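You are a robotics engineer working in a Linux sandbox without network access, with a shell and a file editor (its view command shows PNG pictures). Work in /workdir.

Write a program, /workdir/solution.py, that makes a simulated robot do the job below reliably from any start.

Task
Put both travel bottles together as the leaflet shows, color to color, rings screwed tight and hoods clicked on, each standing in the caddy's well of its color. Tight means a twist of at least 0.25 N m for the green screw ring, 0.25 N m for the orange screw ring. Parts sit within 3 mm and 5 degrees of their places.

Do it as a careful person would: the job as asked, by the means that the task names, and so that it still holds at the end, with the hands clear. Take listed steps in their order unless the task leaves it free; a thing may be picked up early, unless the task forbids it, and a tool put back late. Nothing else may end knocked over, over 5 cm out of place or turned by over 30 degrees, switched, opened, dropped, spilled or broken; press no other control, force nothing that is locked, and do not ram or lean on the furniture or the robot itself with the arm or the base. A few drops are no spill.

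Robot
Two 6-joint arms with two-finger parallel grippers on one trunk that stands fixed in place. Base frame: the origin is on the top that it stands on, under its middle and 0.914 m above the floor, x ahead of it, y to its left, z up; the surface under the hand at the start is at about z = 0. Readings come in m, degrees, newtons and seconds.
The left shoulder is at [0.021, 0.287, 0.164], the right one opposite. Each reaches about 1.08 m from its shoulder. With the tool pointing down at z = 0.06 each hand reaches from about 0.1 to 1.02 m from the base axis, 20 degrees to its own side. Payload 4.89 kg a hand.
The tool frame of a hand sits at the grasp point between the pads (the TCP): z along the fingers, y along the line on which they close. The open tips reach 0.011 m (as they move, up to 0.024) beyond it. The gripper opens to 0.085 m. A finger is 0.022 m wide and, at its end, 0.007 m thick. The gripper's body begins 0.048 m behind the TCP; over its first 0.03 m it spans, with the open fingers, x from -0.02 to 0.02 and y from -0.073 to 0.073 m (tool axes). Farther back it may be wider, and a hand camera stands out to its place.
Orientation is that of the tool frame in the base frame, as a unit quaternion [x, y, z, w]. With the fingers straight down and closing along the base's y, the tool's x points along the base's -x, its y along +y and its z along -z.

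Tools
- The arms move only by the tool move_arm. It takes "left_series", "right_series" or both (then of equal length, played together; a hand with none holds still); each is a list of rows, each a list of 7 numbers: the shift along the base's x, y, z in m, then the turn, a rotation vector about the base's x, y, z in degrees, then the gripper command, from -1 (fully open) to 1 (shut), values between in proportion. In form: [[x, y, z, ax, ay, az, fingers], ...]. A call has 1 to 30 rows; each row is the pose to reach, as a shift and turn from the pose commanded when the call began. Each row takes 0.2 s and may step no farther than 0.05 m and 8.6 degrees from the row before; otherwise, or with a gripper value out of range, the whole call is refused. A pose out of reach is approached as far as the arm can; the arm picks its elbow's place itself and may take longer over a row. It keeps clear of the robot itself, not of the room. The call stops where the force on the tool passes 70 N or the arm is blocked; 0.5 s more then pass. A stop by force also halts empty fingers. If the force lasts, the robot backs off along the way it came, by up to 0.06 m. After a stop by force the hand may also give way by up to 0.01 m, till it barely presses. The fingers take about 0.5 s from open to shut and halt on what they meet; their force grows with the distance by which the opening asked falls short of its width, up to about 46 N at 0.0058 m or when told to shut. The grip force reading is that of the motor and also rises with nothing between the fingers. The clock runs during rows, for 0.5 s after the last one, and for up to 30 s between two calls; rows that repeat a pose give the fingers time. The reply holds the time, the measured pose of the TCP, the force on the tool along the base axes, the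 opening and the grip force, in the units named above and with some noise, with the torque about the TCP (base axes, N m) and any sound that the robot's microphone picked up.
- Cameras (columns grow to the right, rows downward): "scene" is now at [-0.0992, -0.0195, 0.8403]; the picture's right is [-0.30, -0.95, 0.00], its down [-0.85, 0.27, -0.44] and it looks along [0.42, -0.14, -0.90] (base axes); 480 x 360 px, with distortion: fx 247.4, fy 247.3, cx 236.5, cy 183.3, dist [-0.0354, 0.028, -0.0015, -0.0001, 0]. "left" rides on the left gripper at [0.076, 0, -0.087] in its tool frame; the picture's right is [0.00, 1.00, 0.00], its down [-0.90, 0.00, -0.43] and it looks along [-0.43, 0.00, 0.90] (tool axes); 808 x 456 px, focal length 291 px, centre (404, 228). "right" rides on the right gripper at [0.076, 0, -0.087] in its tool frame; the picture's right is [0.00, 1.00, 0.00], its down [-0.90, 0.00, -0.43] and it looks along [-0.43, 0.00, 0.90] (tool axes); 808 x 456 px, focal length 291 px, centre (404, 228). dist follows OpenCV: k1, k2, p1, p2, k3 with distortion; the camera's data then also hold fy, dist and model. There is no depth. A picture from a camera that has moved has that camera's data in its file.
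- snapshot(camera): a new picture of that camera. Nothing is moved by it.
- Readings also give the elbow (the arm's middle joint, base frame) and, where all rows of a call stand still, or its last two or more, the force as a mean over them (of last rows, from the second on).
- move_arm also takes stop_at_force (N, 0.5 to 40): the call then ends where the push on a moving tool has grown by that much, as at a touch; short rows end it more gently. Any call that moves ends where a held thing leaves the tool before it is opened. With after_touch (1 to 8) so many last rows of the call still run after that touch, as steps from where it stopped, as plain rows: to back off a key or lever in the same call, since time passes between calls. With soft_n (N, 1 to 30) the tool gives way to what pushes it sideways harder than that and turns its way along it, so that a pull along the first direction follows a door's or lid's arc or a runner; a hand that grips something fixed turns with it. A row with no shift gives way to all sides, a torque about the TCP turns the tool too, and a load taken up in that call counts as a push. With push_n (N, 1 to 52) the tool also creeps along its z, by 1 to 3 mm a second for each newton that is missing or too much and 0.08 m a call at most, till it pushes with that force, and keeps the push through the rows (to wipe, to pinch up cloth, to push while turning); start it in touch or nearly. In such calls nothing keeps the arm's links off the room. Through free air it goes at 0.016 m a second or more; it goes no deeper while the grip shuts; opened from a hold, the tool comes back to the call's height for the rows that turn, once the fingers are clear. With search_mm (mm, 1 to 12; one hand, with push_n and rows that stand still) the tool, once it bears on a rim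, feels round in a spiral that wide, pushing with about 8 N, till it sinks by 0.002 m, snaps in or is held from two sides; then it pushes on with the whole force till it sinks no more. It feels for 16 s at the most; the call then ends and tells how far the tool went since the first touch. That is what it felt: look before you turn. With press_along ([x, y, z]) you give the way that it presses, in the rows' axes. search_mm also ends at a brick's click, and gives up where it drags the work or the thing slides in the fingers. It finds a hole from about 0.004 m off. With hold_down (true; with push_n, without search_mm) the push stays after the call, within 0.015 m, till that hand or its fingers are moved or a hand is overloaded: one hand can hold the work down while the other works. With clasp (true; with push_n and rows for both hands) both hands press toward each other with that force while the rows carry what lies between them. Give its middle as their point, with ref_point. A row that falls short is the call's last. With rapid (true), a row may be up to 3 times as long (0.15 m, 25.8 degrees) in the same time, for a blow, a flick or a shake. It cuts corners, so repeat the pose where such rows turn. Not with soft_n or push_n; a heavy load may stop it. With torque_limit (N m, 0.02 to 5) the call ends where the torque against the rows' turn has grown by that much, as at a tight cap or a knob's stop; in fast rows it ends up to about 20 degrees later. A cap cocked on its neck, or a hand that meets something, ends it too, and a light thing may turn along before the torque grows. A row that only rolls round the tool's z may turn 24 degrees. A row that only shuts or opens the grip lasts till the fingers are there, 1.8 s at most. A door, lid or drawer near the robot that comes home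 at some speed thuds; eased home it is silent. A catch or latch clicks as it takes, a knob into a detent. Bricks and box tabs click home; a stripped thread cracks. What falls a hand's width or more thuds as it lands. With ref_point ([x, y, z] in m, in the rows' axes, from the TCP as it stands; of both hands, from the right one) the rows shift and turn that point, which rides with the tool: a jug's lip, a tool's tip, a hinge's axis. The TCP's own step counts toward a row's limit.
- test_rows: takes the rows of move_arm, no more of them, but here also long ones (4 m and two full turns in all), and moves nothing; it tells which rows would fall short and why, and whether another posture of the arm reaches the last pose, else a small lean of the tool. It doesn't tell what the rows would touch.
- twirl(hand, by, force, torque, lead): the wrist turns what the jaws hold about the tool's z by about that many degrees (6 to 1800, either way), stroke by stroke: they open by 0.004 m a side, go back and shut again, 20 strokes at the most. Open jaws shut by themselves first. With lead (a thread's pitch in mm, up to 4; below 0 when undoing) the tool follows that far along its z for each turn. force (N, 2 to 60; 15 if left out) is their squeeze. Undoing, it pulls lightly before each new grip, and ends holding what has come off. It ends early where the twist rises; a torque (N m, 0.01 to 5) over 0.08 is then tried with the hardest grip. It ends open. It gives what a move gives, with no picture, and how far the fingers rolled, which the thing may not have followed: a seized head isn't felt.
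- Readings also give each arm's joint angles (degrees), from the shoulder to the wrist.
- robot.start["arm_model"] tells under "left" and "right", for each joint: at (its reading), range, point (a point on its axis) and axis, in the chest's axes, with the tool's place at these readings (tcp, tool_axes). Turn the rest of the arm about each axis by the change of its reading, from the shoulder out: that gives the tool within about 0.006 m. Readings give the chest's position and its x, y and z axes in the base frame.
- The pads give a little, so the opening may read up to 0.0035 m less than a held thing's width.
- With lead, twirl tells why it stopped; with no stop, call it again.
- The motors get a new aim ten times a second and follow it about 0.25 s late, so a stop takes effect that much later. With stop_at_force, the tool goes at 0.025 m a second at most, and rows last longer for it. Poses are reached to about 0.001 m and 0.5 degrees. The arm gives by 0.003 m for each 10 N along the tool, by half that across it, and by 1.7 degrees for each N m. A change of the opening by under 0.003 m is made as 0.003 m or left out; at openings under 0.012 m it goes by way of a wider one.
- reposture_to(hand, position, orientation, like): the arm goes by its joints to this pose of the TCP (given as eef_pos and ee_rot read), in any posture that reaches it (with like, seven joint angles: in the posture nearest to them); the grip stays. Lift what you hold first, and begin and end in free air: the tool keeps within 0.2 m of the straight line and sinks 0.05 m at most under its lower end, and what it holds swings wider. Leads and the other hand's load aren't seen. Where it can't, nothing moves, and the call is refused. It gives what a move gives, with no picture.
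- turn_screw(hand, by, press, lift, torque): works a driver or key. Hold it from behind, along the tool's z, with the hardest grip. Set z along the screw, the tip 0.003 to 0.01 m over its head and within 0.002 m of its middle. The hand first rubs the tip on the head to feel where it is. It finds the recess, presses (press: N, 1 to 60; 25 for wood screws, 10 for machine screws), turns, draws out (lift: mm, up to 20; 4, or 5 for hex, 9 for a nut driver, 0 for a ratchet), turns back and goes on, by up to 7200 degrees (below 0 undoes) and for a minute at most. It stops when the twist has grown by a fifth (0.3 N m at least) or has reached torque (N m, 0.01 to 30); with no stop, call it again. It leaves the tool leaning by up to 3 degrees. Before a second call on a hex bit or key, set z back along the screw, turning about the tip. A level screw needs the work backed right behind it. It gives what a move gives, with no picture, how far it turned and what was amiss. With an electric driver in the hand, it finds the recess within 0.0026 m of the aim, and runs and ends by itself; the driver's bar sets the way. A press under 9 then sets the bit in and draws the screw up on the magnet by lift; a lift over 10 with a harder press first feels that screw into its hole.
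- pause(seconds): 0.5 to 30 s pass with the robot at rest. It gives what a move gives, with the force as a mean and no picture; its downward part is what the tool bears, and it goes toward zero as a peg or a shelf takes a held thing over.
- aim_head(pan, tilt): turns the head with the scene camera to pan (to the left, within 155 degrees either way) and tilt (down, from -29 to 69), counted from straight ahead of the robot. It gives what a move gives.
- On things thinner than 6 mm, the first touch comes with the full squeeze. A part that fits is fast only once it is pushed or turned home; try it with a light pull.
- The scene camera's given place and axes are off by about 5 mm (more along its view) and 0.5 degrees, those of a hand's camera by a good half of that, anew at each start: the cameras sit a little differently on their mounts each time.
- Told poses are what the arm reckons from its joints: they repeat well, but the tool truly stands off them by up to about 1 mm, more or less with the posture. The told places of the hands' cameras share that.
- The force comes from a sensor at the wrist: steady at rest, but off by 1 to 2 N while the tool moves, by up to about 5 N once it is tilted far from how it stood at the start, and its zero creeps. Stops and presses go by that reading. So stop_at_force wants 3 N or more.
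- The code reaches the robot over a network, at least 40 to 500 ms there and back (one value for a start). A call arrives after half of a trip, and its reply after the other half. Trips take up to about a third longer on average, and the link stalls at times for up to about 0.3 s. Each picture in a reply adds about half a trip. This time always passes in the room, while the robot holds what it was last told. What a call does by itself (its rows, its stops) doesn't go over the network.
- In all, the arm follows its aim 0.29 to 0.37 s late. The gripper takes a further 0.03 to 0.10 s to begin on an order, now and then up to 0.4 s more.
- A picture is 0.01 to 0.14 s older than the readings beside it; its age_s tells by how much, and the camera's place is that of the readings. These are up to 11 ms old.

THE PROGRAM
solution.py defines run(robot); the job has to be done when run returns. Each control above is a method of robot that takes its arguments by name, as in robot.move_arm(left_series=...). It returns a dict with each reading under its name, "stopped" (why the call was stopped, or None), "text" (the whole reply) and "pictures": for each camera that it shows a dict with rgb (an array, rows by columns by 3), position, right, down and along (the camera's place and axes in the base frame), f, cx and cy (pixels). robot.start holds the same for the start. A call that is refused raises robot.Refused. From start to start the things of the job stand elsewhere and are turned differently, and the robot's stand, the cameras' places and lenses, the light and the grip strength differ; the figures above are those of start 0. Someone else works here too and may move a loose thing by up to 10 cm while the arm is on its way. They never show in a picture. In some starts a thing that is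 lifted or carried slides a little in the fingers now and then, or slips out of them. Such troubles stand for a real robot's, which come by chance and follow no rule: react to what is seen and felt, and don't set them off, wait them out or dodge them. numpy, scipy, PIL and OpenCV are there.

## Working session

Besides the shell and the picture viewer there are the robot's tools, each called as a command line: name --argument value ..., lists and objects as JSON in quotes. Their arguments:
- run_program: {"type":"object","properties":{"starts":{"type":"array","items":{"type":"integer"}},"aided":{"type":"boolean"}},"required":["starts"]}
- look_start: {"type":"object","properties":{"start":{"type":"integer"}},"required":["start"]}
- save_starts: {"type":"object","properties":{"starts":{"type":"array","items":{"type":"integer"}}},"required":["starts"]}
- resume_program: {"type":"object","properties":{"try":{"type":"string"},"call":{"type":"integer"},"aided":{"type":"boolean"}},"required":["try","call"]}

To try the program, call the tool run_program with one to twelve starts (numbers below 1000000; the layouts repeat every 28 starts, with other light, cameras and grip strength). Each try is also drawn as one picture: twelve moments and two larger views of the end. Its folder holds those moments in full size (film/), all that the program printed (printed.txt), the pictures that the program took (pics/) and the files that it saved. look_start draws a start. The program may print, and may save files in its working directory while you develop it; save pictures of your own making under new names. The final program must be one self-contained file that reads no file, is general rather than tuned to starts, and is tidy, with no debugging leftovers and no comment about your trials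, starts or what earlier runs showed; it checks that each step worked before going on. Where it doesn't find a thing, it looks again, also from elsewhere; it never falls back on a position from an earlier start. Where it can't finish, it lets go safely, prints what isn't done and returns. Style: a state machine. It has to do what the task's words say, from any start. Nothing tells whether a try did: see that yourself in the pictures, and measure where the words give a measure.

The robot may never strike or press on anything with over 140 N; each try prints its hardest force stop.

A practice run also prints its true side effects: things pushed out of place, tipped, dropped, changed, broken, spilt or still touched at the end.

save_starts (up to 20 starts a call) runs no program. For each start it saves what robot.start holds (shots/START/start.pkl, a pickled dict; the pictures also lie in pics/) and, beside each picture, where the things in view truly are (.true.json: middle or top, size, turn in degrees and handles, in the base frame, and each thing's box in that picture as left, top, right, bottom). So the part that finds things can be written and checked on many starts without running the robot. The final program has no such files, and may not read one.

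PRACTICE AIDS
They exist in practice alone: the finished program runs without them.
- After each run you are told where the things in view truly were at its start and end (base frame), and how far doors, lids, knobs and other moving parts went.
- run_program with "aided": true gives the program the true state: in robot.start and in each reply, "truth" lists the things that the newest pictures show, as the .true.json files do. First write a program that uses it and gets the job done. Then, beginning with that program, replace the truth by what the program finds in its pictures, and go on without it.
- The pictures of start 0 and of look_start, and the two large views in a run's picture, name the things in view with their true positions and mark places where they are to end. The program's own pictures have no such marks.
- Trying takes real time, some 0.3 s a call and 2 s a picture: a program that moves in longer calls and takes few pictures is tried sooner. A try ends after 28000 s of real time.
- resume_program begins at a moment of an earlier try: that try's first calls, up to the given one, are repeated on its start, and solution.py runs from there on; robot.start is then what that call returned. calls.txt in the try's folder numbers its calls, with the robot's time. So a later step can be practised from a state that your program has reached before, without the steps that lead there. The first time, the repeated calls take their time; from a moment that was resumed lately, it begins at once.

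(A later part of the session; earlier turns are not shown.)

resume_program --try "020_start24" --call 174 --aided true

```text
start 24: the program ran to its end; ended at 665 s after 147 calls; force stops 0; side effects: none; picture: runs/021_start24/film.png
truly, at the start (base frame, m): bottle caddy middle [0.405, 0.003, 0.019], turned 178.0 degrees; green travel bottle middle [0.541, -0.152, 0.053], turned -78.0 degrees; bottle vent middle [0.243, -0.075, 0.036], turned 159.0 degrees; bottle teat middle [0.449, -0.098, 0.02], turned 114.0 degrees; orange travel bottle middle [0.272, 0.101, 0.053], turned -177.0 degrees; bottle vent middle [0.349, -0.15, 0.036], turned 146.0 degrees; bottle teat middle [0.165, 0.208, 0.02], turned 60.0 degrees; green screw ring middle [0.445, -0.373, 0.01], turned -68.0 degrees; green bottle hood middle [0.253, -0.259, 0.028], turned 173.0 degrees; orange screw ring middle [0.136, 0.121, 0.01], turned 41.0 degrees; orange bottle hood middle [0.344, -0.272, 0.028], turned 80.0 degrees; stretch wrap roll middle [0.75, -0.3, 0.075], turned 90.0 degrees; packing tape roll middle [0.78, -0.42, 0.024], turned 90.0 degrees; scanner cradle cord middle [0.738, 0.123, 0.011]; label printer plug middle [0.68, -0.11, 0.068], turned 90.0 degrees; bottle leaflet middle [0.461, 0.363, 0.133], turned -80.0 degrees
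truly, at the end (base frame, m): bottle caddy middle [0.407, 0.004, 0.019], turned 178.0 degrees; green travel bottle middle [0.458, 0.003, 0.059], turned -68.0 degrees; bottle vent middle [0.357, 0.005, 0.089], turned 172.0 degrees; orange travel bottle middle [0.357, 0.006, 0.059], turned 156.0 degrees; bottle vent middle [0.457, 0.003, 0.089], turned 157.0 degrees; green screw ring middle [0.458, 0.003, 0.108], turned 143.0 degrees; green bottle hood middle [0.458, 0.003, 0.131], turned -152.0 degrees; orange screw ring middle [0.357, 0.006, 0.108], turned 175.0 degrees; orange bottle hood middle [0.357, 0.006, 0.131], turned 101.0 degrees; bottle leaflet middle [0.461, 0.363, 0.133], turned -80.0 degrees; sealed water bottle middle [0.65, 0.59, 0.101], turned 90.0 degrees; pothos cutting middle [0.496, -0.736, 0.115], turned 90.0 degrees; drying stand middle [0.43, -0.225, 0.034], turned -90.0 degrees; glass plant bowl middle [0.495, -0.75, 0.063], turned 90.0 degrees
truly, parts that move: label roll cover turns from 0 (shut) to 100 (open) degrees: -0 at the start, -0 to -0 on the way, -0 at the end; scan button slides from 0 (shut) to 2 (open) mm: -0 at the start, -0 to -0 on the way, -0 at the end; wrap top drawer slides from 0 (shut) to 430 (open) mm: 0 at the start, 0 to 0 on the way, 0 at the end; wrap second drawer slides from 0 (shut) to 430 (open) mm: 0 at the start, 0 to 0 on the way, 0 at the end
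Both bottles are put together and stand in their wells.
```

```bash
cd /workdir; L=runs/021_start24/log.txt; sed -n 1,42p $L | cut -c1-215; n=$(grep -n "^PRESS" $L | head -1 | cut -d: -f1); sed -n "$((n-14)),$((n+18))p" $L | cut -c1-200
```

```text
CHOOSE #0 real 0
SCREW #0 real 0
   pic 1 #1
   fit green bottle dof 2 FAILED score 0.12 -> 0.12 moved 0.0 0.0 0.0 tilt 0.0 ERR 0.0 0.0 -0.5 tilt 0 yaw -58.0
   #2 t354 r n1 [0.5 0.3 -0.1]  -> 455.4 1.8 210.7 F 0.3 -0.3 -0.4 Tz 0.01 w 65.7 g 0 q6 -6
   #3 t358 r n16 [-0.1 -0.2 -79.9] {'stop_at_force': 6.0} -> 455.0 1.2 131.1 F 0.2 -0.1 -0.1 Tz -0.01 w 65.7 g 0 q6 -6
   #4 t360 r n2 [0.0 0.0 0.0]  -> 455.1 1.2 131.6 F 0.0 -0.3 0.7 Tz -0.01 w 50.4 g 44 q6 -6
   #5 t366 r n29 [0.0 0.0 0.0] {'push_n': 32, 'torque_limit': 0.4} -> 455.8 1.6 127.4 F -4.0 -2.4 31.7 Tz 0.03 w 50.4 g 44 q6 163
   #6 t368 r n2 [0.0 0.0 13.3]  -> 455.6 1.5 127.8 F 0.1 0.6 2.2 Tz 0.00 w 50.4 g 44 q6 163
   #7 t369 r n2 [0.0 0.0 0.0]  -> 454.3 1.3 126.9 F 0.1 0.0 -0.2 Tz 0.00 w 66.3 g 0 q6 164
   #8 t375 r n21 [-0.2 -0.4 0.0]  -> 454.6 0.4 127.6 F 0.3 0.0 -0.1 Tz 0.00 w 66.3 g 0 q6 2
   #9 t376 r n2 [0.1 0.2 -0.0]  -> 454.5 0.9 127.3 F 0.1 0.0 0.1 Tz 0.01 w 66.3 g 0 q6 -6
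   #10 t377 r n1 [0.1 0.0 2.0] {'stop_at_force': 6.0} -> 454.5 1.0 129.6 F 0.0 0.1 -0.7 Tz 0.00 w 66.3 g 0 q6 -6
   #11 t379 r n2 [0.0 0.0 0.0]  -> 455.3 0.9 130.0 F -0.8 0.1 0.0 Tz 0.00 w 49.2 g 50 q6 -6
   #12 t386 r n29 [0.0 0.0 0.0] {'push_n': 32, 'torque_limit': 0.4} -> 457.5 2.8 126.0 F 0.4 -1.0 32.8 Tz 0.03 w 48.9 g 49 q6 164
   #13 t387 r n2 [0.0 0.0 13.8]  -> 455.6 1.7 126.4 F 2.2 1.9 1.5 Tz 0.01 w 48.9 g 49 q6 164
   #14 t389 r n2 [0.0 0.0 0.0]  -> 455.3 1.2 125.1 F 0.5 -0.1 -0.2 Tz -0.01 w 65.7 g 0 q6 164
   #15 t394 r n21 [-0.5 -0.6 0.0]  -> 454.3 -0.0 125.2 F 0.2 -0.2 -0.4 Tz 0.00 w 65.7 g 0 q6 2
   #16 t396 r n2 [0.2 0.3 0.2]  -> 454.7 1.1 125.2 F 0.1 0.2 -0.5 Tz -0.01 w 65.7 g 0 q6 -6
   #17 t397 r n1 [0.1 -0.0 2.0] {'stop_at_force': 6.0} -> 454.5 0.9 127.2 F 0.0 0.2 -0.1 Tz -0.02 w 65.7 g 0 q6 -6
   #18 t399 r n2 [0.0 0.0 0.0]  -> 454.7 0.9 127.4 F -0.4 -0.2 -0.3 Tz -0.01 w 50.1 g 46 q6 -7
   #19 t405 r n29 [0.0 0.0 0.0] {'push_n': 32, 'torque_limit': 0.4} -> 456.6 1.5 124.1 F -1.6 -0.9 31.0 Tz 0.03 w 50.1 g 46 q6 164
   #20 t407 r n2 [0.0 0.0 13.0]  -> 455.1 0.5 124.4 F 1.3 0.9 2.3 Tz 0.00 w 50.1 g 46 q6 164
   #21 t408 r n2 [0.0 0.0 0.0]  -> 455.0 0.6 122.7 F 0.1 0.0 -0.6 Tz 0.01 w 66.0 g 0 q6 164
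   #22 t413 r n21 [-0.0 0.5 0.0]  -> 454.8 1.2 122.8 F 0.1 0.4 -0.5 Tz 0.00 w 66.0 g 0 q6 2
   #23 t415 r n2 [0.1 -0.0 0.3]  -> 454.8 1.2 122.9 F -0.1 0.4 -0.6 Tz -0.01 w 66.0 g 0 q6 -7
   #24 t416 r n1 [0.1 -0.0 2.6] {'stop_at_force': 6.0} -> 455.0 0.9 126.0 F 0.0 0.1 -0.4 Tz 0.00 w 66.0 g 0 q6 -7
   #25 t418 r n2 [0.0 0.0 0.0]  -> 455.1 0.9 126.2 F 0.1 0.2 0.3 Tz 0.00 w 50.4 g 47 q6 -7
   #26 t421 r n29 [0.0 0.0 0.0] {'push_n': 32, 'torque_limit': 0.4} -> 456.5 2.4 123.8 F 0.2 0.1 2.0 Tz -0.03 w 50.4 g 47 q6 44 stopped in row 13 (right hand): the torque grew by the amount asked; the commanded pose
   #27 t423 r n2 [0.0 0.0 0.0]  -> 456.4 2.4 123.8 F -0.4 -0.1 -0.2 Tz 0.00 w 66.0 g 0 q6 44
   #28 t425 r n6 [-0.1 0.0 80.0]  -> 456.4 2.3 203.2 F -0.2 -0.1 -0.4 Tz -0.01 w 66.0 g 0 q6 44
   pic 2 #29
CHOOSE #29 real 191
APPROACH #29 real 192
   orange ring 134.9 121.9 9.5 tilt 0 right lean 0 park -18.0 cost 0.5
   #30 t431 r n12 [-321.5 119.5 -26.6]  -> 134.6 121.7 177.5 F 0.3 0.2 -0.1 Tz 0.01 w 78.0 g 0 q6 -12
   #31 t432 r n2 [0.1 0.0 -70.1]  -> 135.1 121.7 107.2 F 0.2 0.1 -0.1 Tz 0.01 w 78.0 g 0 q6 -12
   pic 3 #32
   fit orange ring dof 2 ok score 0.80 -> 0.85 moved -0.1 -1.5 0.0 tilt 0.0 ERR -1.2 -0.6 -0.5 tilt 0 yaw 41.0
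GRASP #32 real 201
   #33 t434 r n1 [1.0 -0.9 -0.0]  -> 135.5 120.8 106.7 F -0.1 0.0 -0.3 Tz 0.01 w 78.0 g 0 q6 -12
   #34 t438 r n16 [0.1 0.0 -79.9] {'stop_at_force': 6.0} -> 136.5 121.3 26.9 F -0.3 0.1 -0.1 Tz 0.01 w 78.0 g 0 q6 -12
   #92 t564 l n1 [0.0 -0.1 -3.0]  -> 456.1 2.5 214.3 F -2.0 -1.4 1.9 Tz 0.10 w 55.2 g 16 q6 -104
SEAT #92 real 496
   pic 13 #93
   fit green hood dof 5 ok score 0.92 -> 0.91 moved 0.8 2.6 1.0 tilt 6.5 ERR 0.6 2.7 1.6 tilt 0 yaw -152.0
   fit green bottle dof 2 FAILED score 0.18 -> 0.18 moved 0.0 0.0 0.0 tilt 0.0 ERR -2.0 -2.0 -0.5 tilt 0 yaw -68.0
   #94 t566 l n1 [2.1 2.0 0.1]  -> 458.1 3.9 214.0 F -2.0 -1.5 1.6 Tz 0.06 w 55.2 g 16 q6 -104
   #95 t570 l n15 [0.1 0.1 -73.8] {'stop_at_force': 6.0} -> 458.5 4.5 140.6 F -1.4 -1.4 1.2 Tz 0.08 w 58.5 g 32 q6 -104
   #96 t571 l n3 [-0.0 -0.0 -6.0] {'stop_at_force': 6.0} -> 458.4 4.3 135.1 F -1.6 -0.5 1.7 Tz 0.08 w 58.5 g 32 q6 -104
   #97 t573 l n2 [0.0 0.0 0.0]  -> 458.4 4.3 135.1 F -1.5 -0.8 1.7 Tz 0.07 w 71.1 g 0 q6 -104
   #98 t575 l n6 [-0.0 0.0 79.8]  -> 458.2 4.6 214.8 F -1.5 -1.2 0.8 Tz 0.04 w 71.1 g 0 q6 -104
VERIFY #98 real 518
   pic 14 #99
   fit green hood dof 2 ok score 0.83 -> 0.83 moved -0.2 0.8 0.0 tilt 0.0 ERR -0.1 0.8 -1.0 tilt 0 yaw -152.0
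CHOOSE #99 real 519
PRESS #99 real 519
   #100 t578 l n3 [-1.3 -1.4 8.3]  -> 457.5 3.8 222.6 F -0.9 -0.1 -0.3 Tz 0.01 w 71.1 g 0 q6 -107
   pic 15 #101
   fit green bottle dof 2 FAILED score 0.15 -> 0.15 moved 0.0 0.0 0.0 tilt 0.0 ERR 0.0 0.0 -0.5 tilt 0 yaw -68.0
   #102 t581 l n2 [0.0 0.0 0.0]  -> 457.4 3.8 222.6 F -1.3 0.5 -0.6 Tz 0.01 w 0.0 g 42 q6 -107
   #103 t582 l n1 [-0.2 -0.3 -19.8]  -> 456.1 3.6 203.4 F -2.3 0.1 0.6 Tz 0.01 w 0.0 g 41 q6 -107
   #104 t585 l n9 [0.2 -0.1 -25.1] {'stop_at_force': 6.0} -> 457.8 2.5 184.6 F -2.0 0.1 2.2 Tz 0.03 w 0.0 g 40 q6 -107 stopped in row 9 (left hand): the force on the tool changed by as much as was ask
   #105 t588 l n10 [0.0 0.0 0.0] {'push_n': 15} -> 457.5 2.6 184.1 F -2.2 -0.2 14.6 Tz -0.01 w 0.0 g 40 q6 -107
   #106 t589 l n2 [0.0 0.0 6.1]  -> 456.9 2.9 184.3 F -2.1 0.0 2.7 Tz 0.02 w 0.0 g 41 q6 -107
   #107 t592 l n10 [0.0 0.0 0.0] {'push_n': 28} -> 457.7 2.6 183.6 F -2.7 0.6 27.5 Tz 0.01 w 0.0 g 40 q6 -107
   #108 t594 l n2 [0.0 0.0 11.6]  -> 457.1 3.2 184.4 F -0.6 -0.7 4.4 Tz 0.02 w 0.0 g 41 q6 -107
   #109 t595 l n2 [0.0 0.0 1.8]  -> 457.1 3.2 184.5 F -1.3 -0.6 1.5 Tz 0.01 w 0.0 g 41 q6 -107
   #110 t598 l n10 [0.0 0.0 0.0] {'push_n': 40} -> 458.4 2.2 182.4 F -5.7 2.1 40.4 Tz 0.02 w 0.0 g 41 q6 -107 heard: snap
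   #111 t599 l n2 [0.0 0.0 17.0]  -> 457.2 3.2 183.3 F -1.4 -0.4 2.7 Tz 0.01 w 0.0 g 41 q6 -107
   #112 t601 l n3 [-0.2 -0.2 39.7]  -> 456.7 3.3 221.6 F -1.6 0.3 -0.9 Tz -0.01 w 0.0 g 41 q6 -107
   #113 t603 l n2 [0.0 0.0 0.0]  -> 456.8 3.2 221.8 F -1.6 0.3 -1.0 Tz -0.02 w 85.2 g 0 q6 -107
   pic 16 #114
CHOOSE #114 real 592
APPROACH #114 real 593
```

View /workdir/runs/021_start24/film.png

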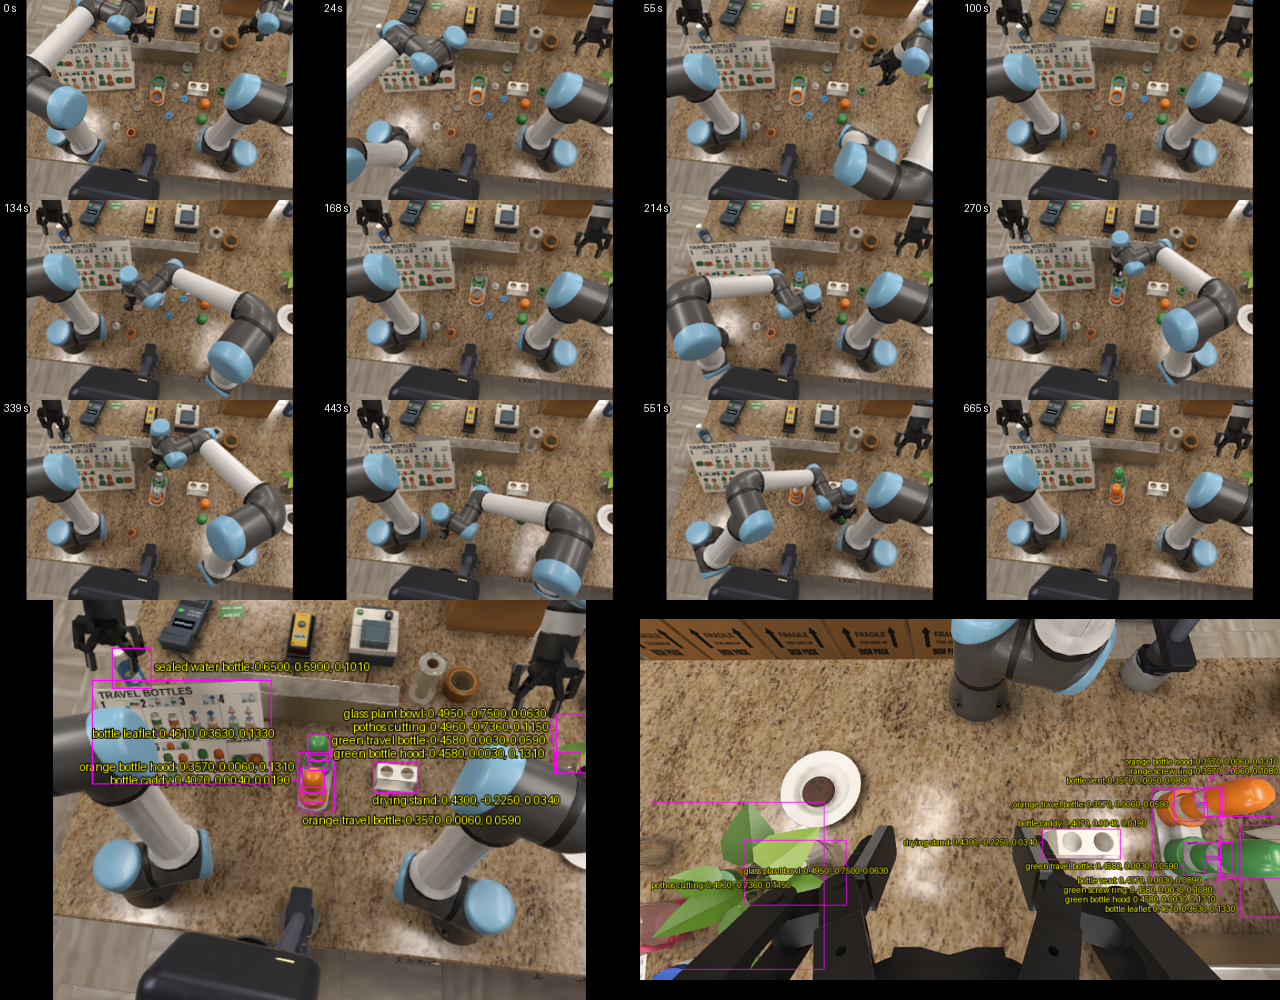

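```bash
cd /workdir; ls -l --time-style=full-iso runs/018*/survey.pkl | awk '{print $7,$9}' | sort | cut -c1-8,19-; grep -E "^[A-Z]+ #" runs/021_start24/log.txt | tr '\n' ';'; nproc; uptime; ls -l --time-style=full-iso runs/021_start24/{log.txt,p001.pkl,s000.pkl,film.png} | awk '{print $7,$9}'
```

```text
11:19:23 runs/018_start3/survey.pkl
11:19:27 runs/018_start5/survey.pkl
11:19:31 runs/018_start21/survey.pkl
11:19:34 runs/018_start4/survey.pkl
11:19:41 runs/018_start1/survey.pkl
11:19:42 runs/018_start19/survey.pkl
11:19:44 runs/018_start6/survey.pkl
11:19:44 runs/018_start26/survey.pkl
11:19:58 runs/018_start11/survey.pkl
11:19:59 runs/018_start25/survey.pkl
11:20:00 runs/018_start8/survey.pkl
11:20:04 runs/018_start7/survey.pkl
CHOOSE #0 real 0;SCREW #0 real 0;CHOOSE #29 real 191;APPROACH #29 real 192;GRASP #32 real 201;CARRY #39 real 215;SEAT #42 real 225;VERIFY #48 real 244;CHOOSE #49 real 245;SCREW #49 real 245;CHOOSE #78 real 452;APPROACH #78 real 453;GRASP #82 real 467;CARRY #89 real 485;SEAT #92 real 496;VERIFY #98 real 518;CHOOSE #99 real 519;PRESS #99 real 519;CHOOSE #114 real 592;APPROACH #114 real 593;GRASP #116 real 599;CARRY #123 real 616;SEAT #126 real 628;VERIFY #132 real 654;CHOOSE #133 real 655;PRESS #133 real 655;CHOOSE #145 real 705;FINISH #145 real 705;2
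 21:56:54 up 12:35,  0 users,  load average: 0.08, 0.02, 0.01
00:00:00.000000000 runs/021_start24/film.png
21:56:12.809450298 runs/021_start24/log.txt
21:44:25.603578071 runs/021_start24/p001.pkl
21:44:23.611602323 runs/021_start24/s000.pkl
```

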